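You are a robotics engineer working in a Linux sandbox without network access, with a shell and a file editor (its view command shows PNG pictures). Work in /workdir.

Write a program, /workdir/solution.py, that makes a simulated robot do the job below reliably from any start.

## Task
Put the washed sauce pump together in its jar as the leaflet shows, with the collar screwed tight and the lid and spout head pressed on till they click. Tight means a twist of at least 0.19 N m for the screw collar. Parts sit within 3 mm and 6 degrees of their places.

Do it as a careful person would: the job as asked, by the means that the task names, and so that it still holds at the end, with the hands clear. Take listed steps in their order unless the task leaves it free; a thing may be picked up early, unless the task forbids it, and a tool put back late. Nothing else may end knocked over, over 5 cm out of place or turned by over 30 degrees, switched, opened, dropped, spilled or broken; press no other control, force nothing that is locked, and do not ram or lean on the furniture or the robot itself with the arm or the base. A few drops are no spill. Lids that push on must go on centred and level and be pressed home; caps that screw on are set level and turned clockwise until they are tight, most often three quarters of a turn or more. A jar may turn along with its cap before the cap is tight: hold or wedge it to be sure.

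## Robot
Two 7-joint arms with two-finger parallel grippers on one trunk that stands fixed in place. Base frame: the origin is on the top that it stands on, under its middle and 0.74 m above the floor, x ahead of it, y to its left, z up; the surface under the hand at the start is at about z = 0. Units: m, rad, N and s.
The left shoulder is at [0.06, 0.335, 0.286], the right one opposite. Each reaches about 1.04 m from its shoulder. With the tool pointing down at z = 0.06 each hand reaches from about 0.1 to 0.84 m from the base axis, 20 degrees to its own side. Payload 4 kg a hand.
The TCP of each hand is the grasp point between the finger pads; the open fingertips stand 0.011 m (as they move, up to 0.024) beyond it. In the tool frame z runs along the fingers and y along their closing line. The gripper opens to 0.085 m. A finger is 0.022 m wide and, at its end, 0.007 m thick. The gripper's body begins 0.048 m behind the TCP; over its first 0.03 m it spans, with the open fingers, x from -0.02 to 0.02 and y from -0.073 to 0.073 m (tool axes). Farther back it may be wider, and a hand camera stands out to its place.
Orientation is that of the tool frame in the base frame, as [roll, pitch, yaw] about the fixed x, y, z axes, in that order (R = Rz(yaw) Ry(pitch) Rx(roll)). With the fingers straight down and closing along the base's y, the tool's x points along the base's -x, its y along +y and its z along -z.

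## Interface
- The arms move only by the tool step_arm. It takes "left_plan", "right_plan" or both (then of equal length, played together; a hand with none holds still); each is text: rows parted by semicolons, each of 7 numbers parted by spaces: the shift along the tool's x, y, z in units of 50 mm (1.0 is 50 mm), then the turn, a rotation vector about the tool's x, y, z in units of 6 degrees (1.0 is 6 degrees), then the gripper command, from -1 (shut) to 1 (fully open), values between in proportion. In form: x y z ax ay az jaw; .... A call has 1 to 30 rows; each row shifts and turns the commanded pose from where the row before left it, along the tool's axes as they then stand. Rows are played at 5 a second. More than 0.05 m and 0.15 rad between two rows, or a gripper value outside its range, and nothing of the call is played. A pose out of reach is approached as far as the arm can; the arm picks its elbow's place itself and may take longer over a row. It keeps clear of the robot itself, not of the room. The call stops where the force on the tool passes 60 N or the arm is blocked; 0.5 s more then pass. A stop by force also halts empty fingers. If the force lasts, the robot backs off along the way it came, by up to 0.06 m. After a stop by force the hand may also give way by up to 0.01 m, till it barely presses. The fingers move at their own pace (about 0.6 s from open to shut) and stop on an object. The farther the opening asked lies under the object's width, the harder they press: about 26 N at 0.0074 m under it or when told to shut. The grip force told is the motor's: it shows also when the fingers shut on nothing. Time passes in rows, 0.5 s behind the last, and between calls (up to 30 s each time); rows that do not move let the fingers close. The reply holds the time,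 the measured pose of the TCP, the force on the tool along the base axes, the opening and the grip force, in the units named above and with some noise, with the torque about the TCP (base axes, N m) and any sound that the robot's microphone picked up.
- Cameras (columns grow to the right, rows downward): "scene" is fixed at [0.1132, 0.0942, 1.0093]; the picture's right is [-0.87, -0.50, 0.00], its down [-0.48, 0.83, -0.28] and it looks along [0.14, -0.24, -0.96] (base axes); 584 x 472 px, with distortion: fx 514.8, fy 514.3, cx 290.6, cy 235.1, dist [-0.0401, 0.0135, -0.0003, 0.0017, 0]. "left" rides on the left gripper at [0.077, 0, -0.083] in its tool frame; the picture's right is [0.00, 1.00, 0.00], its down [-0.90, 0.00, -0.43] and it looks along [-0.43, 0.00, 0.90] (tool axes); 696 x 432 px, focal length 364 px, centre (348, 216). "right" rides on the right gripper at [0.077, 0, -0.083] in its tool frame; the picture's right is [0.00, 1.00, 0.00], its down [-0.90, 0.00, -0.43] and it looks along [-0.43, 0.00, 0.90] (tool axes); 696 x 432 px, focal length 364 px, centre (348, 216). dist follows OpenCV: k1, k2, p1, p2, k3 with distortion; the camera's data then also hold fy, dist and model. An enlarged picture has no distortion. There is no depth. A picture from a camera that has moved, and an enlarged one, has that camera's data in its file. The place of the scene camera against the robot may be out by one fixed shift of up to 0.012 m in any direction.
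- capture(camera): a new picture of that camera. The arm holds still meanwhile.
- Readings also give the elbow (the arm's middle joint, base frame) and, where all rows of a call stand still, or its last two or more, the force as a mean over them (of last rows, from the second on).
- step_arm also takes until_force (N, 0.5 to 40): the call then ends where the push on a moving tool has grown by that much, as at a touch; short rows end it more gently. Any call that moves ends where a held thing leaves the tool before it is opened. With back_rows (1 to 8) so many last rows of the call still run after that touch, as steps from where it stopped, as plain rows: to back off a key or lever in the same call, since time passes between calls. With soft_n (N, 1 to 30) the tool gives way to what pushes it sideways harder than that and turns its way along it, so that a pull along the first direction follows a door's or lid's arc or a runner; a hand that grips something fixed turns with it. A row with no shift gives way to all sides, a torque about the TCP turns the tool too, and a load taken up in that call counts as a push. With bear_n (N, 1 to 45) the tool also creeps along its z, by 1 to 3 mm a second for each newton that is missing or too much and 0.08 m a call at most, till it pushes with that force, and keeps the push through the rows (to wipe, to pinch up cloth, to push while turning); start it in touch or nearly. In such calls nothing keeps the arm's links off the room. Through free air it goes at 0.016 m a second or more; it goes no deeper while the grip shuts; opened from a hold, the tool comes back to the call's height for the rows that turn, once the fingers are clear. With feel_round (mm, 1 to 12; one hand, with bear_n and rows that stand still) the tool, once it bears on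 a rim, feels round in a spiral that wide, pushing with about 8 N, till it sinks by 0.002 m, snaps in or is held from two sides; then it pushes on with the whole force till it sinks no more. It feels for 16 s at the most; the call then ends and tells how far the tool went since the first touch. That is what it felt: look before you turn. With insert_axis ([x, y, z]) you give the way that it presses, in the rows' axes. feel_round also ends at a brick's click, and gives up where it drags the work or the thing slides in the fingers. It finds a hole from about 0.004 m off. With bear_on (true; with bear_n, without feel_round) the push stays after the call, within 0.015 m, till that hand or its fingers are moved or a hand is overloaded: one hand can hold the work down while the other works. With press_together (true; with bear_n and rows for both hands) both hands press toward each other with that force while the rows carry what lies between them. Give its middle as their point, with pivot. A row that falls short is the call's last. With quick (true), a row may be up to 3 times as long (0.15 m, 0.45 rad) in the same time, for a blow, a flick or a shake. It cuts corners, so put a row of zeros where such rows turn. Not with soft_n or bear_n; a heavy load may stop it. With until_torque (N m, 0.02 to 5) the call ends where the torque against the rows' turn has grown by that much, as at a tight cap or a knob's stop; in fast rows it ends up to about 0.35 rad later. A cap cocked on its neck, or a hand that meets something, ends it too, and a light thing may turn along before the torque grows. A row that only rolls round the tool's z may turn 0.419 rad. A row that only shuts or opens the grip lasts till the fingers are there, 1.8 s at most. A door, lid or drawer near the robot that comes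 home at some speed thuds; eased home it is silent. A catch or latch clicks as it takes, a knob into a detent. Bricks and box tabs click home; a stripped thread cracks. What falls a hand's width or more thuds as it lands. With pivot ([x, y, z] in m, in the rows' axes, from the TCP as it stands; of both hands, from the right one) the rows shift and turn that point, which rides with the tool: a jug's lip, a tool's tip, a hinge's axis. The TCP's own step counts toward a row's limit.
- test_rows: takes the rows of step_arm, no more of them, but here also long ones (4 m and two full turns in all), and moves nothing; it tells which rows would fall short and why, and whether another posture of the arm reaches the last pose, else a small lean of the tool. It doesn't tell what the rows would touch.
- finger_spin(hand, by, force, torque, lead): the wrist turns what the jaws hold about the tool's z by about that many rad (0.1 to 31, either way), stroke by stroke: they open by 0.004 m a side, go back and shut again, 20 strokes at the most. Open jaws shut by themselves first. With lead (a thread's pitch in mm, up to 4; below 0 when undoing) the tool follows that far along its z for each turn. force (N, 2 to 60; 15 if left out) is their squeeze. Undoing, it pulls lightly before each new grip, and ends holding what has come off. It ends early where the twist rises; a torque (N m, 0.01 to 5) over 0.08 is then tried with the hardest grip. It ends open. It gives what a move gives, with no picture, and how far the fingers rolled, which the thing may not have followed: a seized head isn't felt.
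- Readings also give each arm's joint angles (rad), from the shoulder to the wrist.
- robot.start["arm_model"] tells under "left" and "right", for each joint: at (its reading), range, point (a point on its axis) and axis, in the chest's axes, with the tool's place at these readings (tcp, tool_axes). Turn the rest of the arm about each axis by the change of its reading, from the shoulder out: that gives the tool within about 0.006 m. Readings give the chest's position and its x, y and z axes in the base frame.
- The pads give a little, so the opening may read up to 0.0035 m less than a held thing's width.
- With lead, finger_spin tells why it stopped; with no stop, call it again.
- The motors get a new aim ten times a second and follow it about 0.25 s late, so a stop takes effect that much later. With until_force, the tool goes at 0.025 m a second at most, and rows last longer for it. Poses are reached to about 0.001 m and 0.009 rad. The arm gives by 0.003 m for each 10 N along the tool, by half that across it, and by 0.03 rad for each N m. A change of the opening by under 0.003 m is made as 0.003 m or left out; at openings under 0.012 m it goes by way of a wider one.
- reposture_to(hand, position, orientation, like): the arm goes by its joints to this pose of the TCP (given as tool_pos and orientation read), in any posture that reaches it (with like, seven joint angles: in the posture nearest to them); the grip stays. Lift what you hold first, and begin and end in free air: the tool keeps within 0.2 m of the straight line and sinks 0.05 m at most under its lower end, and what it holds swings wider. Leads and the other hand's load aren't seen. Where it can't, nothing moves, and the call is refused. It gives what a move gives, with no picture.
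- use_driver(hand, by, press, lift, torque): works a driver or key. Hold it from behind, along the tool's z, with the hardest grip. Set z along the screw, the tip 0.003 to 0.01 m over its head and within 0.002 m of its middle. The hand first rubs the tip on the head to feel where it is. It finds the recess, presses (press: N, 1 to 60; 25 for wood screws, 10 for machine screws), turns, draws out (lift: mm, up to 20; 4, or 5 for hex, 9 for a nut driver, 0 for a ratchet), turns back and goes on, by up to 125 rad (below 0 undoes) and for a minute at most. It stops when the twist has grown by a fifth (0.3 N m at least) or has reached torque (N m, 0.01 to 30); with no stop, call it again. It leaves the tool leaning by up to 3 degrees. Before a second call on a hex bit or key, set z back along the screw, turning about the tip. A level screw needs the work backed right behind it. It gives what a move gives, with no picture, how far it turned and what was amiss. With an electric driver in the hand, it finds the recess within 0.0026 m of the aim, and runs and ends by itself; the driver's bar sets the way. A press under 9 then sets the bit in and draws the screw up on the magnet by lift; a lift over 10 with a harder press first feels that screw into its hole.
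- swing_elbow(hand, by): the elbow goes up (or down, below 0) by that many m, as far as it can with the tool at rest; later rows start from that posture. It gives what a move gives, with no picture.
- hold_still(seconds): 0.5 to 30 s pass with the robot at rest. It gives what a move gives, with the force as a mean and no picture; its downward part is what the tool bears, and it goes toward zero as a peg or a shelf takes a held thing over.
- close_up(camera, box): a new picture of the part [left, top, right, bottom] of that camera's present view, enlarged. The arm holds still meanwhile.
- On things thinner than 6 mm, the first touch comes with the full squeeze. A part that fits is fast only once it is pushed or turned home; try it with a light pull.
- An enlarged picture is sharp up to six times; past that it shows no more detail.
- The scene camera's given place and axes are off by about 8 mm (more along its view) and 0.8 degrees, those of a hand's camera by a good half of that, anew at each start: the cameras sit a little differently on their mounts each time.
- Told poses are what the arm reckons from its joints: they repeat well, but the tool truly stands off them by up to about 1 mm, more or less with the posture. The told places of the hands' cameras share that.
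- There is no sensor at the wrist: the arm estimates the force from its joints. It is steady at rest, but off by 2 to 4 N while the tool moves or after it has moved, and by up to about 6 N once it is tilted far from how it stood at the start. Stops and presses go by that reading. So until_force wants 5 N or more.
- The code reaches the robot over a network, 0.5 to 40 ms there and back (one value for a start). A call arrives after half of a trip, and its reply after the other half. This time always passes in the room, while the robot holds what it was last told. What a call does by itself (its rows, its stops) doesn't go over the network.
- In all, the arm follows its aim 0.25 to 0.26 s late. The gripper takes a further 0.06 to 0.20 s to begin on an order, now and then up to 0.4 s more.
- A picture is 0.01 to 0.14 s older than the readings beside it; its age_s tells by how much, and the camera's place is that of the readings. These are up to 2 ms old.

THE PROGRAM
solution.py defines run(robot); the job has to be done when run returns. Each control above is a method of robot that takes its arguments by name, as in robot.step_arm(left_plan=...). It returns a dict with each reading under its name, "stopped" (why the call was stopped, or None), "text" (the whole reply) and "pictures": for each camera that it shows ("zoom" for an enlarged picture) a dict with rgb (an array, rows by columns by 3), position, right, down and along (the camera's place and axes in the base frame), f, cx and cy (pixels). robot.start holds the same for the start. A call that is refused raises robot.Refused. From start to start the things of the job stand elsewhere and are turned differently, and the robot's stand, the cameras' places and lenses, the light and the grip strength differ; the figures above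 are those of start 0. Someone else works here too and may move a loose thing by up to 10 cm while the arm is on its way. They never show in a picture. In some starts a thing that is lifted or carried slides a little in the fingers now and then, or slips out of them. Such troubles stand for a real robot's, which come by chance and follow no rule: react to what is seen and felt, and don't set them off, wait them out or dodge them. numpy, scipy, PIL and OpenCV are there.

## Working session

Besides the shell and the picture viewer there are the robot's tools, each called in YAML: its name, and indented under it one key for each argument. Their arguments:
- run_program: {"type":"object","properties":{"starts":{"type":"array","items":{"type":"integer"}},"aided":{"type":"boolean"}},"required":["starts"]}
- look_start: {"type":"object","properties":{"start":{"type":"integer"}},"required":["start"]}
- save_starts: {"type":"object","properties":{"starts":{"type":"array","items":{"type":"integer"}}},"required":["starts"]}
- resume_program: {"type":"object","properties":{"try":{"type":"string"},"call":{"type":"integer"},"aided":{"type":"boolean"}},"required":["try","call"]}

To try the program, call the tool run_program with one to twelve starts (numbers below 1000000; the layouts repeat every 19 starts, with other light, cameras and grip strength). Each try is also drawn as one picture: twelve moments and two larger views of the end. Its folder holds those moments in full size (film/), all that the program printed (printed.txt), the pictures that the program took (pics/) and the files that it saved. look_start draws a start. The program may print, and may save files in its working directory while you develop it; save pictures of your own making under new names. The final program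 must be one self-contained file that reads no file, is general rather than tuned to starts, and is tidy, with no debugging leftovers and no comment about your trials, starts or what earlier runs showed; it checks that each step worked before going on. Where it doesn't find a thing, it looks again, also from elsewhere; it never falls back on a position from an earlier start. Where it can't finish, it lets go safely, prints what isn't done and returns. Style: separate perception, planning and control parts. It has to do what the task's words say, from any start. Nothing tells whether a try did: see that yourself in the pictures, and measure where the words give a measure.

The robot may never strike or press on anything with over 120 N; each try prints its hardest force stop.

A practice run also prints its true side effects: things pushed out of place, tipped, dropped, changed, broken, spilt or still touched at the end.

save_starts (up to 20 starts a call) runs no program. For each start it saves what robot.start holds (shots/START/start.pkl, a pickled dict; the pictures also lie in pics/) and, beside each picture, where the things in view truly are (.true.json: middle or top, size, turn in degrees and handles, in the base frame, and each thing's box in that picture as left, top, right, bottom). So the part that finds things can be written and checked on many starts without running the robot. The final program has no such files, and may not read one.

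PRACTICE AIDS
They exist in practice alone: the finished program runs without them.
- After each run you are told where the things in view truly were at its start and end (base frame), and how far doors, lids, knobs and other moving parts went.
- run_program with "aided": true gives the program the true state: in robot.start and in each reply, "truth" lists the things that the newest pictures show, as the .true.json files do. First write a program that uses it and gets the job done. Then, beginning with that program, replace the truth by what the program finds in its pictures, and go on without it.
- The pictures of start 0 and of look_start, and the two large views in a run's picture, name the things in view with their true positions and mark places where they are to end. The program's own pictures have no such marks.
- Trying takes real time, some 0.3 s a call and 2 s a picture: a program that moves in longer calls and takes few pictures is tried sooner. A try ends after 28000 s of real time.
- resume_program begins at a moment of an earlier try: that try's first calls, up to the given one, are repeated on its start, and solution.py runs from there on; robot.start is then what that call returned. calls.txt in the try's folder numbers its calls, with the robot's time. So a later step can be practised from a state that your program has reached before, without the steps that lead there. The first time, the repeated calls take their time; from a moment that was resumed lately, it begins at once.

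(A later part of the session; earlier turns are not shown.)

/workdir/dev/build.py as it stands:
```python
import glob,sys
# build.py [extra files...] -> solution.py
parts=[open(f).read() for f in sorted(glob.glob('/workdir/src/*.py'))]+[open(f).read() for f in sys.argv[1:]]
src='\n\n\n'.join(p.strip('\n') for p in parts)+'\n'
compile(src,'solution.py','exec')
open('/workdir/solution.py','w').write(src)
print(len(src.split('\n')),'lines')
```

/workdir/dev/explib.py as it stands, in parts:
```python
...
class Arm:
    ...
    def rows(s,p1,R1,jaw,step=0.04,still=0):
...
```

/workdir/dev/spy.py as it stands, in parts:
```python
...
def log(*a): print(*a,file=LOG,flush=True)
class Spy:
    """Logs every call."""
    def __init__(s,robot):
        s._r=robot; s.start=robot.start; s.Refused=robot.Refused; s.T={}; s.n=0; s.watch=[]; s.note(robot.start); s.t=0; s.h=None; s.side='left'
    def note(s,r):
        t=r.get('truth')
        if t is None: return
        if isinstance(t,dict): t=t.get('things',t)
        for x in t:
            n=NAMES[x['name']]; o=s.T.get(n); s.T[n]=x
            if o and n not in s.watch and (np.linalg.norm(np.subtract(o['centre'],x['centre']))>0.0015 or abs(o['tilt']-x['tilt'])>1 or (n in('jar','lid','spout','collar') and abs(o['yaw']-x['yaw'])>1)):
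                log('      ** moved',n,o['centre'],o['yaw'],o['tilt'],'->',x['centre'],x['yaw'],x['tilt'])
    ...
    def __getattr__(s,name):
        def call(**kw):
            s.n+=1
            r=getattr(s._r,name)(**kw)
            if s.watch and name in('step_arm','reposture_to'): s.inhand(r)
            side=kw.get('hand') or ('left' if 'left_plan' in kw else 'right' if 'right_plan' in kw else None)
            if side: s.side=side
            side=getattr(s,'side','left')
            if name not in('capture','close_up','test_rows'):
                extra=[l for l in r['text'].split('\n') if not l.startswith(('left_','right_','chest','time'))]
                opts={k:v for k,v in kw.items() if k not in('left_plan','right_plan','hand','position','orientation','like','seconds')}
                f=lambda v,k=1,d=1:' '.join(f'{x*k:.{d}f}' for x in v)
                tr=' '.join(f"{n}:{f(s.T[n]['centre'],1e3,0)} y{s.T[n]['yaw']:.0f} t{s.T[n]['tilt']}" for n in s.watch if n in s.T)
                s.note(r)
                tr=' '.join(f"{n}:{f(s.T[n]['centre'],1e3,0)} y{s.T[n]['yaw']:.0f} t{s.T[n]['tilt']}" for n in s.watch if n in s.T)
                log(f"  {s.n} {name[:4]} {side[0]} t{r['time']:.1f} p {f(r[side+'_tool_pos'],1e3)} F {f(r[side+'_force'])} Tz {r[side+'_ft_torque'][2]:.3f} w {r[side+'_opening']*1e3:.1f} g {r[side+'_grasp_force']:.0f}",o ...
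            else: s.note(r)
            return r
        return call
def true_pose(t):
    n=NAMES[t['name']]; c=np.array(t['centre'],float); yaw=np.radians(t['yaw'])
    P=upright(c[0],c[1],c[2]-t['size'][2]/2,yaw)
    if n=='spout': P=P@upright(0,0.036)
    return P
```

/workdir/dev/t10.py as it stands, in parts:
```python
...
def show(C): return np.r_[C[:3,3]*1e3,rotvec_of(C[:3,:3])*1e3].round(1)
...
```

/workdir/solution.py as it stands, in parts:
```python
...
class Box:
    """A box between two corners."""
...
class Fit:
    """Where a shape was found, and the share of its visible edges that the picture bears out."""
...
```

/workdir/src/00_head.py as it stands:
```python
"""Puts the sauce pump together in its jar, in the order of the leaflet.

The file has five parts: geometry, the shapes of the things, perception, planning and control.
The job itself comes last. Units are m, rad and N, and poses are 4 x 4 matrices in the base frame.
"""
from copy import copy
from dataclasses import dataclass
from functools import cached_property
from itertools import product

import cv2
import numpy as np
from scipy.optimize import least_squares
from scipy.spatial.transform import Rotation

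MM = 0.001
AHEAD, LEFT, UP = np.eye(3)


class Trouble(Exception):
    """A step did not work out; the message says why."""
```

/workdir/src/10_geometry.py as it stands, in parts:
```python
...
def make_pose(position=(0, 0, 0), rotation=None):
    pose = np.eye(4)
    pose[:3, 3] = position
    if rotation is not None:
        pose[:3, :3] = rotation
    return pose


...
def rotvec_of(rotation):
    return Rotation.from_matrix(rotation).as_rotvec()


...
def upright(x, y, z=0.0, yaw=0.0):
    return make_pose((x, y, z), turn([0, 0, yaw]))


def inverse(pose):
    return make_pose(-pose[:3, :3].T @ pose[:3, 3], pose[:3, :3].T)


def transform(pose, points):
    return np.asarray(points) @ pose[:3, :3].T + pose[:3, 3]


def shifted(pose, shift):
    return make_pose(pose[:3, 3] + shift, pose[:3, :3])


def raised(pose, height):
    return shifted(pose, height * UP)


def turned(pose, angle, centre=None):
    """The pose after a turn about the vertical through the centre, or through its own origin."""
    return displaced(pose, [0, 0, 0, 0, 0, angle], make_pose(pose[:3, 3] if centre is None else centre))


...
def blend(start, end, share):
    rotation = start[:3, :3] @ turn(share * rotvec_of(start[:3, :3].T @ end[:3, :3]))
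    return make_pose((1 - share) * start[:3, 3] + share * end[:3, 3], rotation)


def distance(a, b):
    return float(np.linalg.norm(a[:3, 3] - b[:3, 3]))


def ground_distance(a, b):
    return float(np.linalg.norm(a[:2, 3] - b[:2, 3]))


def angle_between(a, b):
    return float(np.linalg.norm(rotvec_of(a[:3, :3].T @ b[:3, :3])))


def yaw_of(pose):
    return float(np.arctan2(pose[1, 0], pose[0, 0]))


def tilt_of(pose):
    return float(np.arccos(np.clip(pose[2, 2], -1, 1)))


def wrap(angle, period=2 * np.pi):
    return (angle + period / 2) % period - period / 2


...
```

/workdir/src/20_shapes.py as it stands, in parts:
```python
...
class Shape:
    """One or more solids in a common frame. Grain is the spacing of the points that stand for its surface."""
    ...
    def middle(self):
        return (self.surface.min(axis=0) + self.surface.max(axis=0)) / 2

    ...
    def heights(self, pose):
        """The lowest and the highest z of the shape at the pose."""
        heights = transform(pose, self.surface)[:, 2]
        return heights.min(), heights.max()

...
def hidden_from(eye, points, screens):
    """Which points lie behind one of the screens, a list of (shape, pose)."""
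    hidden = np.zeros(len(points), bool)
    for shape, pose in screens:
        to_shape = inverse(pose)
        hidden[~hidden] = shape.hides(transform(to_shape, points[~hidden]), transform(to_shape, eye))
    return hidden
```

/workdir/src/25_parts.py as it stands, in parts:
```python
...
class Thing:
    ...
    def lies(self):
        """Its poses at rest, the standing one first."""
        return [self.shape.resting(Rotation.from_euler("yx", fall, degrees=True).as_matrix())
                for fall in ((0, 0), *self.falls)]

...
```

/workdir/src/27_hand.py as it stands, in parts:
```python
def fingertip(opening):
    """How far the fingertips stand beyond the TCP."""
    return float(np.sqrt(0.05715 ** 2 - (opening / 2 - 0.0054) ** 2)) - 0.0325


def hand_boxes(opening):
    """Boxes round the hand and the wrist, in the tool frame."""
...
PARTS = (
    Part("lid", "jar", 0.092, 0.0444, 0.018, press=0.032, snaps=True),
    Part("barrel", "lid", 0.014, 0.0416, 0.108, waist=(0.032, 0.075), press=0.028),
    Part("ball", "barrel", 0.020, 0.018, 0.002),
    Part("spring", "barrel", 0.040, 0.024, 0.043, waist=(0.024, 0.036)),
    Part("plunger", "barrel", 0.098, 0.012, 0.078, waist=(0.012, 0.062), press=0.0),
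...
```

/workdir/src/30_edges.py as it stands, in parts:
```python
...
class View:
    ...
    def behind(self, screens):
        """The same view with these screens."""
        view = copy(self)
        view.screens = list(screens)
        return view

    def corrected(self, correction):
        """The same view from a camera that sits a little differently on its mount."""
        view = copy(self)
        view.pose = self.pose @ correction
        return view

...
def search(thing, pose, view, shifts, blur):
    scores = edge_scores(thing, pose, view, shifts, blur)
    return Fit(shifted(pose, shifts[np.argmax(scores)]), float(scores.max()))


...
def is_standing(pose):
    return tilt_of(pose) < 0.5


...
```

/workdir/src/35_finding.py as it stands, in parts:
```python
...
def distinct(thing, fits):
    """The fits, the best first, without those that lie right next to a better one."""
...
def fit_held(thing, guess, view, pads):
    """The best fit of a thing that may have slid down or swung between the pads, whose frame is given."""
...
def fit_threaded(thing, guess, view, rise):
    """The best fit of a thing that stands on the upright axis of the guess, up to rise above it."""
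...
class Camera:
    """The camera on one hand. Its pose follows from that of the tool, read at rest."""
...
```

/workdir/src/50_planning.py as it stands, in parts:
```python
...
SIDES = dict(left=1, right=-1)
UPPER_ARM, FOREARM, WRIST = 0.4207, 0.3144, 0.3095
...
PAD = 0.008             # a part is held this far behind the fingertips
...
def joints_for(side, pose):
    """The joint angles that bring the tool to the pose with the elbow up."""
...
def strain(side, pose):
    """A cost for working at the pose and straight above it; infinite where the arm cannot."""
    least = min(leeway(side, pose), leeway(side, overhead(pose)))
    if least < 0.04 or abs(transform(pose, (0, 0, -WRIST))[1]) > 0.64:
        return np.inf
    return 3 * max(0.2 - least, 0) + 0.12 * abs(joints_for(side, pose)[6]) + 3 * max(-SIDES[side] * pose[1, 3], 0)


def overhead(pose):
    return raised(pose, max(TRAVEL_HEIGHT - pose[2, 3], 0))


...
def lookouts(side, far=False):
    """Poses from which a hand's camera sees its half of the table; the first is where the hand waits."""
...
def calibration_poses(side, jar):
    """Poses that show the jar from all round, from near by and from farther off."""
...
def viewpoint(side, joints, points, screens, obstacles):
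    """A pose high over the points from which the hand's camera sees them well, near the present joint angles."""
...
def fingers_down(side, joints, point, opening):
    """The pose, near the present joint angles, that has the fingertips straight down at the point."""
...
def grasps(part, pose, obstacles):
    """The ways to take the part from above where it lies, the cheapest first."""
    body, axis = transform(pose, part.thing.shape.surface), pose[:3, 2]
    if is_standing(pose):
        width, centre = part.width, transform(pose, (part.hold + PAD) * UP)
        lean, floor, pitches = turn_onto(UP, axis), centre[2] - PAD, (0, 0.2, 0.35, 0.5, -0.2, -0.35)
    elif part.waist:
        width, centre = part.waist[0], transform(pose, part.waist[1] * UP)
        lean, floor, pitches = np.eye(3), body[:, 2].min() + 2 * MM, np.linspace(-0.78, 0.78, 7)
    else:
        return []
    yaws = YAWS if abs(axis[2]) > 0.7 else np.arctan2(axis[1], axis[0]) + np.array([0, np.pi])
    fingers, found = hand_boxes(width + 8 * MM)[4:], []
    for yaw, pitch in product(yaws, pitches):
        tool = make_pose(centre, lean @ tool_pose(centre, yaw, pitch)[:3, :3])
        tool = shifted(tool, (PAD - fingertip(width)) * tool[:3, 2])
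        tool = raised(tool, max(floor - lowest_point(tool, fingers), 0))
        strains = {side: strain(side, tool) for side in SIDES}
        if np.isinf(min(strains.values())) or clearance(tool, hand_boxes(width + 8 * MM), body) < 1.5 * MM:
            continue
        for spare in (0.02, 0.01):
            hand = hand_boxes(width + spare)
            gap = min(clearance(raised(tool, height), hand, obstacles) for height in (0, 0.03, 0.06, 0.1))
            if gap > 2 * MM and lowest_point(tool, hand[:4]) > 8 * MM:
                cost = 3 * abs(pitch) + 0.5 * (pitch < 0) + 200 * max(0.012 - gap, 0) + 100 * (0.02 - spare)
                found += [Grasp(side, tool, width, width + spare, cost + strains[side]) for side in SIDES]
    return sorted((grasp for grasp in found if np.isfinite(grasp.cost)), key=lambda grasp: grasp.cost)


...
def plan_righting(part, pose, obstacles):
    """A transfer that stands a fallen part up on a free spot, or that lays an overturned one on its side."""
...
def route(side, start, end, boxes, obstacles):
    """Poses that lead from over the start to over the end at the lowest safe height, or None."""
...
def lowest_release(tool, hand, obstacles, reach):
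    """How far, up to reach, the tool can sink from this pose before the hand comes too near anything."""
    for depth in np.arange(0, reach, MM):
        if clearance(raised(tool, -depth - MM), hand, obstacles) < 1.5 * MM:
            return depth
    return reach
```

```bash
cd /workdir && python3 - <<'E'
p='/workdir/src/50_planning.py'; s=open(p).read()
s=s.replace("fingers, found = hand_boxes(width + 8 * MM)[4:], []","fingers, found = hand_boxes(width)[4:], []")
s=s.replace('''    if least < 0.04 or abs(transform(pose, (0, 0, -WRIST))[1]) > 0.64:
''','''    outward = SIDES[side] * transform(pose, [(0, 0, 0), (0, 0, -WRIST)])[:, 1]
    if least < 0.04 or outward.min() < -0.28 or outward[1] > 0.64:      # the other hand and the wall are there
''')
s=s.replace("3 * max(-SIDES[side] * pose[1, 3], 0)","3 * max(-outward[0], 0)")
open(p,'w').write(s)
E
cat > src/60_control.py <<'E'

# ======================================================================================
# Control
# ======================================================================================

class Arm:
    """One arm: its latest readings, the pose that it was last sent to, and its moves."""
    ROW_SHIFT, ROW_TURN, ROWS_PER_CALL = 0.05, np.radians(6), 30
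    WIDEST = 0.085

    def __init__(self, robot, side):
        self.robot, self.side, self.heard = robot, side, []
        self.read(robot.start)
        self.aim, self.asked_opening = self.pose, min(self.opening, self.WIDEST)

    def read(self, reply):
        """Takes in a reply. Returns why its call was stopped, or None."""
        rotation = Rotation.from_euler("xyz", reply[f"{self.side}_orientation"]).as_matrix()
        self.pose = make_pose(reply[f"{self.side}_tool_pos"], rotation)
        self.force = np.array(reply[f"{self.side}_force"])
        self.twist = reply[f"{self.side}_ft_torque"][2]
        self.joints = np.array(reply[f"{self.side}_joint angles"])
        self.opening = reply[f"{self.side}_opening"]
        self.heard += [sound for sound in ("snap", "pop", "thud") if re.search(f"heard:.*{sound}", reply["text"])]
        self.at_rest = False
        return reply["stopped"]

    def row(self, start, end):
        step = inverse(start) @ end
        numbers = [*step[:3, 3] / self.ROW_SHIFT, *rotvec_of(step[:3, :3]) / self.ROW_TURN,
                   2 * self.asked_opening / self.WIDEST - 1]
        return " ".join(f"{number:.6f}" for number in numbers)

    def follow(self, poses, **options):
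        """Plays one row for each pose. Returns why it stopped early, or None."""
        for first in range(0, len(poses), self.ROWS_PER_CALL):
            part = [self.aim, *poses[first:first + self.ROWS_PER_CALL]]
            plan = "; ".join(self.row(a, b) for a, b in zip(part, part[1:]))
            stopped = self.read(self.robot.step_arm(**{f"{self.side}_plan": plan}, **options))
            strayed = distance(self.pose, part[-1]) > 0.012 or angle_between(self.pose, part[-1]) > 0.06
            self.aim = self.pose if stopped or strayed else part[-1]
            if stopped or strayed:
                return stopped or "the arm fell short"
        return None

    def line(self, goals, step):
        poses = []
        for start, end in zip([self.aim, *goals], goals):
            count = int(max(distance(start, end) / step - 1e-6, angle_between(start, end) / 0.13)) + 1
            poses += [blend(start, end, (i + 1) / count) for i in range(count)]
        return poses

    def move(self, *goals, step=0.03, rest=0):
        """Goes straight from goal to goal by step metres a row, then stays there for rest rows."""
        stopped = self.follow(self.line(goals, step) + [goals[-1]] * rest)
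        if stopped:
            raise Trouble(stopped)

    def feel(self, goal, force, step=5 * MM):
        """Goes straight for the goal till the push has grown by force. Returns whether it was stopped."""
        return bool(self.follow(self.line([goal], step), until_force=force))

    def trim(self, goal):
        """Makes up for what the tool stands off the goal that it was sent to."""
        for _ in range(2):
            self.settle()
            if distance(self.pose, goal) < 0.25 * MM and angle_between(self.pose, goal) < 0.003:
                break
            self.move(goal @ inverse(self.pose) @ self.aim)

    def travel(self, goal):
        """Rises, swings over the table by its joints and comes down to the goal."""
        if distance(self.aim, overhead(self.aim)) > MM:
            self.move(overhead(self.aim))
        above = overhead(goal)
        stopped = self.read(self.robot.reposture_to(
            hand=self.side, position=above[:3, 3].tolist(), like=joints_for(self.side, above).tolist(),
            orientation=Rotation.from_matrix(above[:3, :3]).as_euler("xyz").tolist()))
        self.aim = self.pose if stopped else above
        if stopped:
            raise Trouble(stopped)
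        if distance(above, goal) > MM:
            self.move(goal)

    def set_fingers(self, opening):
        self.asked_opening = float(np.clip(opening, 0, self.WIDEST))
        self.follow([self.aim] * 5)

    def holds(self, width):
        return self.asked_opening == 0 and abs(self.opening - width) < 4.5 * MM

    def screw(self, angle, pitch, twist):
        """Turns what lies between the fingers clockwise, stroke by stroke. Returns whether the twist was reached."""
        stopped = self.read(self.robot.finger_spin(hand=self.side, by=angle, force=20, torque=twist, lead=pitch / MM))
        self.aim, self.asked_opening = self.pose, self.opening
        return "twist" in (stopped or "")

    def settle(self):
        if not self.at_rest:
            self.read(self.robot.hold_still(seconds=0.5))
            self.at_rest = True
E
cat > src/70_bench.py <<'E'

# ======================================================================================
# The job
# ======================================================================================

CLEARLY_SEEN = 0.33     # the least support of a fit in an enlarged view
LIKELY = 0.2            # the least rating of a place in wide views
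TABLE = ((-0.02, 0.82), (-0.72, 0.72))
WORKTOP = ((0.04, 0.64), (-0.6, 0.6))


class Bench:
    """The two hands with their cameras, and where they have seen the things."""

    def __init__(self, robot):
        self.arms = {side: Arm(robot, side) for side in SIDES}
        self.cameras = {side: Camera(robot, arm) for side, arm in self.arms.items()}
        self.side, self.poses, self.stack = None, {}, ["jar"]

    @property
    def arm(self):
        return self.arms[self.side]

    @property
    def top(self):
        """How high the jar and the parts in it reach."""
        return max(THINGS[name].shape.heights(self.poses[name])[1] for name in self.stack)

    def screens(self, *but):
        return FIXTURES + [(THINGS[name].shape, pose) for name, pose in self.poses.items() if name not in but]

    def obstacles(self, *but):
        return np.vstack([transform(pose, shape.surface) for shape, pose in self.screens(*but)])

    def use(self, side):
        """Makes this hand the working one, while the other waits out of the way."""
        if side != self.side:
            other, = set(SIDES) - {side}
            self.arms[other].travel(lookouts(other)[0])
            self.side = side

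    def past_fingers(self, view):
        return view.behind([(Shape(*hand_boxes(self.arm.opening)[4:]), self.arm.pose)])

    def look(self):
        return self.past_fingers(self.cameras[self.side].look())

    def zoom(self, name, pose, margin=0.012):
        """An enlarged view of the thing at the pose, behind all else that is known."""
        points = transform(pose, THINGS[name].shape.surface)
        camera = self.cameras[self.side]
        open_to_view = ~hidden_from((self.arm.pose @ camera.mount)[:3, 3], points, self.screens(name))
        view = self.past_fingers(camera.zoom(points[open_to_view] if open_to_view.any() else points, margin))
        return view.behind(view.screens + self.screens(name))

    def tour(self, far=False):
        """Wide views of the table from both hands."""
        views = []
        for side in sorted(SIDES, key=lambda side: side != self.side):
            self.use(side)
            for pose in lookouts(side, far):
                self.arm.travel(pose)
                views.append(self.look())
        return views

    def place(self, name, pose):
        """Notes a thing's pose. The jar and its lid take along all that is in them."""
        if name in self.stack and name in self.poses:
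            old = self.poses[name]
            quarter_turn = THINGS[name].period
            moved = upright(*pose[:2, 3], old[2, 3], yaw_of(old) + wrap(yaw_of(pose) - yaw_of(old), quarter_turn))
            self.poses.update({member: moved @ inverse(old) @ self.poses[member] for member in self.stack})
        else:
            self.poses[name] = pose

    def measure(self, name, guess, reach=0.008):
        """The pose of a resting thing near the guess, from where the hand is now, or None."""
        fit = fit_resting(THINGS[name], guess, self.zoom(name, guess, reach + 0.004), reach)
        return fit.pose if fit.support > CLEARLY_SEEN else None

    def confirm(self, name, guess):
        """Looks closely from above whether the thing is near the guess, and notes its pose if so."""
        points = transform(guess, THINGS[name].shape.samples)
        sideways = points[:, 1].mean()
        self.use(self.side if SIDES[self.side] * sideways > -0.05 else "left" if sideways > 0 else "right")
        self.arm.travel(viewpoint(self.side, self.arm.joints, points, self.screens(name, *self.stack[1:]), self.obstacles()))
        pose = self.measure(name, guess, 0.014)
        if pose is not None:
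            self.place(name, pose)
        return pose is not None

    def candidates(self, name, views, region):
        """Where the wide views may show the thing: on the table, or fallen onto the jar."""
        thing = THINGS[name]
        views = [view.behind(view.screens + self.screens(*(self.stack if name in self.stack else [name])))
                 for view in views]
        if name in self.stack:
            places = scan(thing, thing.lies, views, region, self.poses[name][2, 3] if name in self.poses else 0.0)
        else:
            shelf = 0.106 if "lid" in self.stack else 0.096
            places = scan(thing, thing.lies, views, region)
            places += scan(thing, thing.lies, views, np.add.outer(self.poses["jar"][:2, 3], (-0.06, 0.05)), shelf)
        return [fit.pose for fit in distinct(thing, places) if fit.support > LIKELY]

    def locate(self, name):
        """Looks at a thing where it was last seen. If it is not there, searches ever more widely."""
        if name in self.poses and self.confirm(name, self.poses[name]):
            return
        for take_views, region in ((lambda: [self.look()], WORKTOP), (self.tour, WORKTOP),
                                   (lambda: self.tour(far=True), TABLE)):
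            if any(self.confirm(name, guess) for guess in self.candidates(name, take_views(), region)[:3]):
                return
        raise Trouble(f"the {name} is nowhere to be seen")

    def review(self, views, *but):
        """Brings the places of the loose things up to date, as far as the wide views can tell."""
        for name, thing in THINGS.items():
            if name in self.stack or name in but:
                continue
            screened = [view.behind(view.screens + self.screens(name)) for view in views]
            known = name in self.poses
            if known and (rate(thing, self.poses[name], screened) or Fit(None, 1)).support > LIKELY / 2:
                continue
            if known or len(views) > 1:
                places = scan(thing, thing.lies if known else thing.lies[:1], screened,
                              ((0.45, 0.8), (-0.36, 0.36)) if name == "leaflet" else WORKTOP)
                if places and places[0].support > LIKELY:
                    self.poses[name] = places[0].pose

    def survey(self):
        """Finds the jar, sets both cameras true on it, and then finds all else."""
        self.use("left")
        self.arm.travel(lookouts("left")[0])
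        self.locate("jar")
        jar_views = []
        for side in sorted(SIDES, key=lambda side: side != self.side):
            self.use(side)
            jar_views += self.calibrate_camera()
        views = self.tour()
        self.review(views)
        jar_views = [view.behind(view.screens + self.screens("jar")) for view in jar_views + views]
        self.poses["jar"] = face_label(self.poses["jar"], jar_views)

    def calibrate_camera(self):
        """Finds how the working hand's camera truly sits. Returns the views of the jar that this took."""
        for _ in range(3):
            views = []
            for pose in calibration_poses(self.side, self.poses["jar"]):
                self.arm.travel(pose)
                views.append(self.zoom("jar", self.poses["jar"], 0.02))
            correction, fit = calibrate(THINGS["jar"], self.poses["jar"], views)
            if fit.support > 0.45:
                self.cameras[self.side].mount = self.cameras[self.side].mount @ correction
                self.place("jar", fit.pose)
                return [view.corrected(correction) for view in views]
            self.locate("jar")
        raise Trouble(f"the {self.side} hand's views of the jar do not agree")
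E
cat > src/80_job.py <<'E'
class Assembly:
    """Puts the parts in, one by one, and looks after each step whether it has worked."""
    ROUNDS = 12             # of looking and acting, for one part
    HOVER = 0.05            # a hand stops this far over its goal to look
    CARRY_STEP = 0.015
    HOME = 1.8 * MM         # a part that is seen this near its place counts as home
    TIGHT = 0.28            # N m

    def __init__(self, bench):
        self.bench, self.grasp, self.hold, self.source = bench, None, None, None

    @property
    def arm(self):
        return self.bench.arm

    def install(self, part):
        bench = self.bench
        for _ in range(self.ROUNDS):
            try:
                if self.is_threaded(part) and self.drive_home(part):
                    bench.stack.append(part.name)
                    return
                bench.locate(part.name)
                bench.review([bench.look()], part.name, "leaflet")
                if is_standing(bench.poses[part.name]):
                    self.insert(part)
                else:
                    self.set_upright(part)
            except Trouble as trouble:
                print(f"{part.name}: {trouble}")
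                self.let_go(part)
                bench.locate("lid" if "lid" in bench.stack else "jar")
        raise Trouble(f"the {part.name} would not go in")

    # Taking, carrying and putting down

    def pick(self, part, grasp):
        """Comes down on the part, looks once more that it is still there, and grips it."""
        bench, thing, tool = self.bench, part.thing, grasp.tool
        bench.use(grasp.side)
        self.arm.set_fingers(grasp.opening)
        self.arm.travel(raised(tool, self.HOVER))
        for height in (self.HOVER, 0):
            if height == 0 and self.arm.feel(tool, 10):
                raise Trouble("the hand met something on its way down")
            old = bench.poses[part.name]
            pose = bench.measure(part.name, old, 0.008 if height else 0.004)
            if pose is None:
                raise Trouble("it is no longer where it was seen")
            bench.place(part.name, pose)
            tool = shifted(tool, (thing.middle(pose) - thing.middle(old)) * (1, 1, 0))
        self.arm.move(tool, step=2 * MM)
        self.arm.set_fingers(0)
        self.arm.settle()
        self.grasp, self.source, self.hold = grasp, tool, inverse(self.arm.pose) @ pose
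        self.check_hold(part)

    def check_hold(self, part):
        self.bench.poses[part.name] = self.arm.pose @ self.hold
        if not self.arm.holds(self.grasp.width):
            raise Trouble("it is not between the fingers")

    def carry(self, part, goal):
        """Takes the held part up, across and down to the tool's goal."""
        body = transform(self.hold, part.thing.shape.surface)
        boxes = hand_boxes(self.grasp.width) + [Box(body.min(axis=0), body.max(axis=0))]
        start = raised(self.arm.aim, 0.03)
        path = route(self.arm.side, start, goal, boxes, self.bench.obstacles(part.name))
        if path:
            self.arm.move(*path, goal, step=self.CARRY_STEP)
        else:
            self.arm.travel(goal)
        self.check_hold(part)

    def measure_hold(self, part):
        """Looks how the part sits between the fingers."""
        self.arm.settle()
        guess = self.arm.pose @ self.hold
        pads = self.arm.pose @ make_pose((fingertip(self.grasp.width) - PAD) * UP)
        fit = fit_held(part.thing, guess, self.bench.zoom(part.name, guess, 0.015), pads)
        if fit.support > CLEARLY_SEEN * 0.6 and part.name != "ball":
            self.hold = inverse(self.arm.pose) @ fit.pose
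        self.check_hold(part)

    def release(self, part):
        """Opens the fingers and draws them up past the part."""
        pose = self.bench.poses[part.name] = self.arm.pose @ self.hold
        opening, self.grasp = self.grasp.opening, None
        self.arm.set_fingers(opening)
        self.arm.move(raised(self.arm.aim, max(part.thing.shape.heights(pose)[1] + 0.05 - self.arm.aim[2, 3], 0.02)),
                      step=self.CARRY_STEP)

    def put_down(self, part, tool):
        """Carries the part to where the tool's pose lets it rest on the table, and leaves it there."""
        self.carry(part, raised(tool, 0.03))
        self.arm.feel(tool, 6, step=3 * MM)
        self.release(part)

    def let_go(self, part):
        """After trouble: puts back what is still held, and brings the hand up into free air."""
        if self.grasp and self.arm.holds(self.grasp.width):
            try:
                self.put_down(part, self.source)
            except Trouble as trouble:
                print(f"{part.name}: {trouble}")
        if self.grasp:
            self.bench.poses[part.name] = self.arm.pose @ self.hold
            self.arm.set_fingers(self.grasp.opening)
            self.grasp = None
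        self.arm.move(overhead(self.arm.aim))

    def set_upright(self, part):
        grasp, tool = plan_righting(part, self.bench.poses[part.name], self.bench.obstacles(part.name))
        self.pick(part, grasp)
        self.put_down(part, tool)

    # Putting in

    def line_up(self, part):
        """The tool's pose that has the held part upright on the axis of its host, with its bottom at z = 0."""
        bench = self.bench
        self.measure_hold(part)
        host = bench.measure(part.host, bench.poses[part.host], 0.005)
        if host is None:
            raise Trouble(f"the {part.host} is not where it was")
        if THINGS[part.host].period:
            bench.place(part.host, host)
        mouth = transform(host, 2 * THINGS[part.host].shape.middle[2] * UP)
        yaw = yaw_of(self.arm.pose @ self.hold)
        if part.snaps:
            yaw += wrap(yaw_of(bench.poses["jar"]) - yaw, np.pi / 2)
        return upright(*mouth[:2], 0, yaw) @ inverse(self.hold)

    def insert(self, part):
        """Fetches a standing part and lowers it into or onto the parts before it."""
        bench, pose = self.bench, self.bench.poses[part.name]
        grasp, tool = plan_insertion(part, pose, bench.poses["jar"], bench.top, bench.obstacles(part.name, *bench.stack))
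        self.pick(part, grasp)
        tool = raised(tool, -(tool @ self.hold)[2, 3])
        hover, mouth = bench.top + self.HOVER, THINGS[part.host].shape.heights(bench.poses[part.host])[1]
        self.carry(part, raised(tool, hover))
        for _ in range(3):
            planned, tool = tool, self.line_up(part)
            if distance(planned, tool) > 4 * MM or angle_between(planned, tool) > 0.1:
                self.arm.move(raised(tool, hover), step=5 * MM)
                tool = self.line_up(part)
            if self.lower(part, tool, mouth):
                return self.release(part)
            self.arm.move(raised(tool, hover), step=self.CARRY_STEP)
        raise Trouble(f"it catches on the {part.host}")

    def lower(self, part, tool, mouth):
        """Lowers the held part as far as it goes and the fingers have room. Returns whether it has gone in."""
        arm, bench = self.arm, self.bench
        ready = raised(tool, mouth + 4 * MM)
        arm.move(raised(tool, bench.top + 0.015), step=0.01)
        if not arm.feel(ready, 8):
            arm.trim(ready)
            hand = hand_boxes(self.grasp.width) + hand_boxes(self.grasp.opening)
            reach = mouth + 4 * MM - part.seat + (8 if part.snaps else 2) * MM
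            bottom = raised(arm.aim, -lowest_release(ready, hand, bench.obstacles(part.name), reach))
            touched = arm.feel(bottom, 8, step=3 * MM)
            self.check_hold(part)
            height = bench.poses[part.name][2, 3]
            if part.snaps and height < mouth - 4 * MM:
                arm.feel(bottom, 22, step=MM)
            return not touched or height < max(mouth - 5 * MM, part.seat + 1.5 * MM)
        self.check_hold(part)
        return False

    # Driving home

    def is_threaded(self, part):
        """Whether a part that was last known to be over the jar now sits on its axis; notes its pose if so."""
        bench, last = self.bench, self.bench.poses.get(part.name)
        if last is None or ground_distance(last, bench.poses["jar"]) > 0.02:
            return False
        seat = upright(*bench.poses["jar"][:2, 3], part.seat - part.thread, yaw_of(last))
        top = max(part.thing.shape.heights(last)[1], bench.top)
        tool = fingers_down(bench.side, self.arm.joints, seat[:3, 3] * (1, 1, 0) + (top + 0.04) * UP, self.arm.opening)
        sunk = part.thing.shape.heights(seat)[1] < bench.poses[part.host][2, 3] + 2 * THINGS[part.host].shape.middle[2] - 0.02 and part.host == "barrel"
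        if sunk:
            tool = shifted(tool, -0.077 * tool[:3, 0])
        self.arm.travel(tool)
        rise = 0.0 if sunk else last[2, 3] - seat[2, 3]
        view = bench.zoom(part.name, raised(seat, min(rise, 0.01)), 0.012 + rise / 2)
        fit = fit_threaded(part.thing, seat, view, max(rise, 0) + 3 * MM)
        if fit.support > CLEARLY_SEEN * 0.6:
            bench.poses[part.name] = fit.pose
        return fit.support > CLEARLY_SEEN * 0.6

    def is_home(self, part):
        pose = self.bench.poses[part.name]
        return abs(pose[2, 3] - part.seat + part.thread) < self.HOME and tilt_of(pose) < 0.06

    def drive_home(self, part):
        """Presses or screws down a part that sits on the axis. Returns whether it is then seen to be home."""
        if part.thread:
            self.screw_down(part)
        elif part.snaps or (part.press is not None and not self.is_home(part)):
            self.press(part)
        else:
            return part.press is None or self.is_home(part)
        return self.is_threaded(part) and self.is_home(part)

    def press(self, part):
        pose = self.bench.poses[part.name]
        top = transform(pose, 2 * part.thing.shape.middle[2] * UP)
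        tool = fingers_down(self.arm.side, self.arm.joints, top, part.press)
        self.arm.set_fingers(part.press)
        self.arm.travel(raised(tool, 0.015))
        if not self.arm.feel(raised(tool, 2 * MM), 8):
            self.arm.feel(raised(tool, part.seat - pose[2, 3] - 0.014), 28 if part.snaps else 15,
                          step=MM if part.snaps else 2 * MM)
        self.arm.move(raised(tool, 0.04))

    def screw_down(self, part):
        """Screws the part down, then feels in small steps that it is tight."""
        arm, pose = self.arm, self.bench.poses[part.name]
        tool = fingers_down(arm.side, np.zeros(7), pose[:3, 3] + part.hold * UP, part.width)
        arm.set_fingers(part.width + 0.016)
        arm.travel(raised(tool, self.HOVER))
        if arm.feel(tool, 10):
            raise Trouble("the hand met something on its way down")
        arm.trim(tool)
        if not any(arm.screw(20, 3 * MM, 0.25) for _ in range(3)):
            raise Trouble("it turns without getting tight")
        arm.move(turned(arm.aim, 0.6), turned(arm.aim, 0.55), rest=3)
        idle, twists = arm.twist, []
        arm.set_fingers(0)
        while len(twists) < 12 and not (len(twists) > 2 and np.mean(twists[-3:]) > self.TIGHT):
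            arm.move(turned(arm.aim, -0.015), rest=3)
            twists.append(abs(arm.twist - idle))
        arm.set_fingers(part.width + 0.016)
        arm.move(raised(arm.aim, self.HOVER), step=self.CARRY_STEP)
        if np.mean(twists[-3:]) <= self.TIGHT:
            raise Trouble("it is not tight yet")


def run(robot):
    bench = Bench(robot)
    assembly = Assembly(bench)
    try:
        bench.survey()
        for part in PARTS:
            assembly.install(part)
            print(f"The {part.name} is in.")
    except Trouble as trouble:
        missing = [part.name for part in PARTS if part.name not in bench.stack]
        print(f"Stopped: {trouble}. Not put in: {', '.join(missing)}.")
    for side, arm in bench.arms.items():
        arm.travel(lookouts(side)[0])
E
sed -i 's/^from copy import copy/import re\nfrom copy import copy/' src/00_head.py
cat > dev/hook.py <<'E'
# ---- development hooks: logging and comparison with the truth ----
import traceback
_S={}
def _tr(name):
    R=_S['robot']; t=R.T.get(name)
    return t
def _err(name,pose):
    t=_tr(name)
    if t is None or pose is None: return ''
    th=THINGS[name]; c=th.middle(pose)
    if name=='leaflet': c=transform(pose,[0.0965,0,0.1325])
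    e=(c-np.array(t['centre']))*1e3; s=f" err {e[0]:.1f} {e[1]:.1f} {e[2]:.1f} tilt {np.degrees(tilt_of(pose)):.1f}/{t['tilt']}"
    if th.period and name!='spring': s+=f" dyaw {np.degrees(wrap(yaw_of(pose)-np.radians(t['yaw']+(90 if name=='leaflet' else 0)),th.period)):.1f}"
    return s
def _name(thing): return next(n for n,t in THINGS.items() if t is thing)
_depth=[0]; _recs=[]
def _keep(kind,name,view,pose,fit,extra=None):
    sc=[(next((n for n,t in THINGS.items() if t.shape is sh),'fix' if sh in(POST,TRUNK) else 'hand'),p) for sh,p in view.screens]
    _recs.append(dict(kind=kind,name=name,pic=getattr(view,'pic',None),pose=view.pose,f=view.focal,c=view.centre+.5,tt=getattr(view,'tt',0),screens=sc,opening=getattr(view,'opening',None),guess=pose,fit=(fit.pose,fit.support) if fit else None,truth=_tr(name) if name else None,extra=extra))
def _wrap_fit(fn):
    def f(thing,guess,view,*a):
        _depth[0]+=1; t0=_time.process_time()
        try: r=fn(thing,guess,view,*a)
        finally: _depth[0]-=1
        if not _depth[0]:
            n=_name(thing); d=(thing.middle(r.pose)-thing.middle(guess))*1e3
            log(f"   F {fn.__name__} {n} pic {view.pic} sup {r.support:.2f} d {d[0]:.1f} {d[1]:.1f} {d[2]:.1f}{_err(n,r.pose)} cpu {_time.process_time()-t0:.1f}")
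            _keep(fn.__name__,n,view,guess,r,a)
        return r
    return f
def _wrap_quiet(fn,show):
    def f(*a):
        _depth[0]+=1; t0=_time.process_time()
        try: r=fn(*a)
        finally: _depth[0]-=1
        if not _depth[0]: log('   F',fn.__name__,show(a,r),f'cpu {_time.process_time()-t0:.1f}')
        return r
    return f
fit_resting=_wrap_fit(fit_resting); fit_held=_wrap_fit(fit_held); fit_threaded=_wrap_fit(fit_threaded)
scan=_wrap_quiet(scan,lambda a,r:f"{_name(a[0])} views {len(a[2])} "+' ; '.join(f'{x.support:.2f}'+(_err(_name(a[0]),x.pose) or str(x.pose[:3,3])) for x in r[:2]))
rate=_wrap_quiet(rate,lambda a,r:f"{_name(a[0])} "+(f'{r.support:.2f}' if r else '-'))
calibrate=_wrap_quiet(calibrate,lambda a,r:f"n {len(a[2])} sup {r[1].support:.2f} shift {r[0][:3,3]*1e3} rot {rotvec_of(r[0][:3,:3])*1e3}{_err('jar',r[1].pose)}")
face_label=_wrap_quiet(face_label,lambda a,r:f"yaw {np.degrees(yaw_of(r)):.1f} true {(_tr('jar') or {}).get('yaw')}")
_plan=lambda a,r:f"{a[0].name} {r[0].side} pitch {np.arccos(-r[0].tool[2,2]):.2f}/{np.arccos(-r[1][2,2]):.2f} cost {r[0].cost:.2f} open {r[0].opening:.3f} to {r[1][:3,3]}"
plan_insertion=_wrap_quiet(plan_insertion,_plan); plan_righting=_wrap_quiet(plan_righting,_plan)
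_pf=Bench.past_fingers
def _past(self,view):
    view.pic=_S['robot'].npic; view.opening=self.arm.opening; view.tt=self.cameras[self.side].table_tint; v=_pf(self,view)
    if abs(view.focal-self.cameras[self.side].lens.focal)<1: _keep('wide',None,v,None,None,dict(_S['robot'].T))
    return v
Bench.past_fingers=_past
_inst=Assembly.install
def _install(self,part):
    log('==',part.name,f'real {_time.time()-_S["t0"]:.0f} cpu {_time.process_time():.0f}'); _S['robot'].watch=[part.name]; _S['asm']=self
    return _inst(self,part)
Assembly.install=_install
_print=print
def print(*a):
    log('!!',*a)
    if 'is in' not in str(a[0]): _print(*a)
_run=run
def run(robot):
    _S['robot']=R=Spy(robot); _S['t0']=_time.time(); log('== survey')
    try: _run(R)
    except Exception: _print(traceback.format_exc()[-900:]); log(traceback.format_exc())
    log('== end',f'real {_time.time()-_S["t0"]:.0f} cpu {_time.process_time():.0f}')
    pickle.dump(_recs,open('fits.pkl','wb'))
E
python3 - <<'E'
p='/workdir/dev/spy.py'; s=open(p).read()
s=s.replace("s.T={}; s.n=0;","s.T={}; s.n=0; s.npic=0;")
s=s.replace("            else: s.note(r)\n","            else: s.note(r); s.npic=s.n\n")
s=s[:s.index('def true_pose')]
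open(p,'w').write(s)
E
ls runs/009_start1/pics | head -5; head -5 runs/009_start1/calls.txt; python3 dev/build.py dev/spy.py dev/hook.py
```

```text
000_left.json
000_left.png
000_right.json
000_right.png
000_scene.json
1 10.8 s reposture_to
2 21.7 s reposture_to
3 21.8 s capture
4 27.9 s reposture_to
5 29.7 s step_arm
1702 lines
```

run_program:
  starts: [30,31]
  aided: true

```text
start 30: the program crashed; ended at 0 s after 0 calls; force stops 0; side effects: none; picture: runs/014_start30/film.png
truly, at the start (base frame, m): sauce jar middle [0.205, 0.094, 0.05], turned 9.0 degrees; pump barrel middle [0.326, -0.196, 0.061], turned -163.0 degrees; valve ball middle [0.425, -0.14, 0.009], turned -142.0 degrees; pump spring middle [0.095, -0.201, 0.029], turned -164.0 degrees; pump plunger middle [0.4, -0.204, 0.048], turned -77.0 degrees; guide bush middle [0.396, -0.052, 0.009], turned -80.0 degrees; portion ring middle [0.467, 0.027, 0.008], turned 123.0 degrees; jar lid middle [0.243, 0.316, 0.017], turned 160.0 degrees; screw collar middle [0.437, 0.205, 0.018], turned 78.0 degrees; spout head middle [0.38, 0.081, 0.016], turned -33.0 degrees; leaflet middle [0.638, 0.055, 0.133], turned -90.0 degrees; ball rest middle [0.259, -0.085, 0.01], turned -90.0 degrees
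truly, at the end (base frame, m): sauce jar middle [0.205, 0.094, 0.05], turned 9.0 degrees; pump barrel middle [0.326, -0.196, 0.061], turned -163.0 degrees; valve ball middle [0.425, -0.14, 0.009], turned -142.0 degrees; pump spring middle [0.095, -0.201, 0.029], turned -164.0 degrees; pump plunger middle [0.4, -0.204, 0.048], turned -77.0 degrees; guide bush middle [0.396, -0.052, 0.009], turned -80.0 degrees; portion ring middle [0.467, 0.027, 0.008], turned 123.0 degrees; jar lid middle [0.243, 0.316, 0.017], turned 160.0 degrees; screw collar middle [0.437, 0.205, 0.018], turned 78.0 degrees; spout head middle [0.38, 0.081, 0.016], turned -33.0 degrees; leaflet middle [0.638, 0.055, 0.133], turned -90.0 degrees; ball rest middle [0.259, -0.085, 0.01], turned -90.0 degrees
Traceback (most recent call last):
  File "solution.py", line 1697, in run
    _S['robot']=R=Spy(robot); _S['t0']=_time.time(); log('== survey')
                                                     ~~~^^^^^^^^^^^^^
  File "solution.py", line 1587, in log
    def log(*a): print(*a,file=LOG,flush=True)
                 ~~~~~^^^^^^^^^^^^^^^^^^^^^^^^
TypeError: print() got an unexpected keyword argument 'file'

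start 31: the program crashed; ended at 0 s after 0 calls; force stops 0; side effects: none; picture: runs/014_start31/film.png
truly, at the start (base frame, m): sauce jar middle [0.457, 0.086, 0.05], turned -3.0 degrees; pump barrel middle [0.385, -0.377, 0.061], turned 55.0 degrees; valve ball middle [0.448, -0.327, 0.009], turned 109.0 degrees; pump spring middle [0.319, 0.141, 0.029], turned -136.0 degrees; pump plunger middle [0.293, -0.173, 0.048], turned 34.0 degrees; guide bush middle [0.383, -0.134, 0.009], turned -9.0 degrees; portion ring middle [0.474, -0.116, 0.008], turned -107.0 degrees; jar lid middle [0.232, 0.274, 0.017], turned -3.0 degrees; screw collar middle [0.307, 0.388, 0.018], turned -167.0 degrees; spout head middle [0.397, 0.241, 0.016], turned -141.0 degrees; ball rest middle [0.309, -0.085, 0.01], turned -90.0 degrees; leaflet middle [0.665, 0.047, 0.133], turned -88.0 degrees
truly, at the end (base frame, m): sauce jar middle [0.457, 0.086, 0.05], turned -3.0 degrees; pump barrel middle [0.385, -0.377, 0.061], turned 55.0 degrees; valve ball middle [0.448, -0.327, 0.009], turned 109.0 degrees; pump spring middle [0.319, 0.141, 0.029], turned -136.0 degrees; pump plunger middle [0.293, -0.173, 0.048], turned 34.0 degrees; guide bush middle [0.383, -0.134, 0.009], turned -9.0 degrees; portion ring middle [0.474, -0.116, 0.008], turned -107.0 degrees; jar lid middle [0.232, 0.274, 0.017], turned -3.0 degrees; screw collar middle [0.307, 0.388, 0.018], turned -167.0 degrees; spout head middle [0.397, 0.241, 0.016], turned -141.0 degrees; ball rest middle [0.309, -0.085, 0.01], turned -90.0 degrees; leaflet middle [0.665, 0.047, 0.133], turned -88.0 degrees
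Traceback (most recent call last):
  File "solution.py", line 1697, in run
    _S['robot']=R=Spy(robot); _S['t0']=_time.time(); log('== survey')
                                                     ~~~^^^^^^^^^^^^^
  File "solution.py", line 1587, in log
    def log(*a): print(*a,file=LOG,flush=True)
                 ~~~~~^^^^^^^^^^^^^^^^^^^^^^^^
TypeError: print() got an unexpected keyword argument 'file'
```

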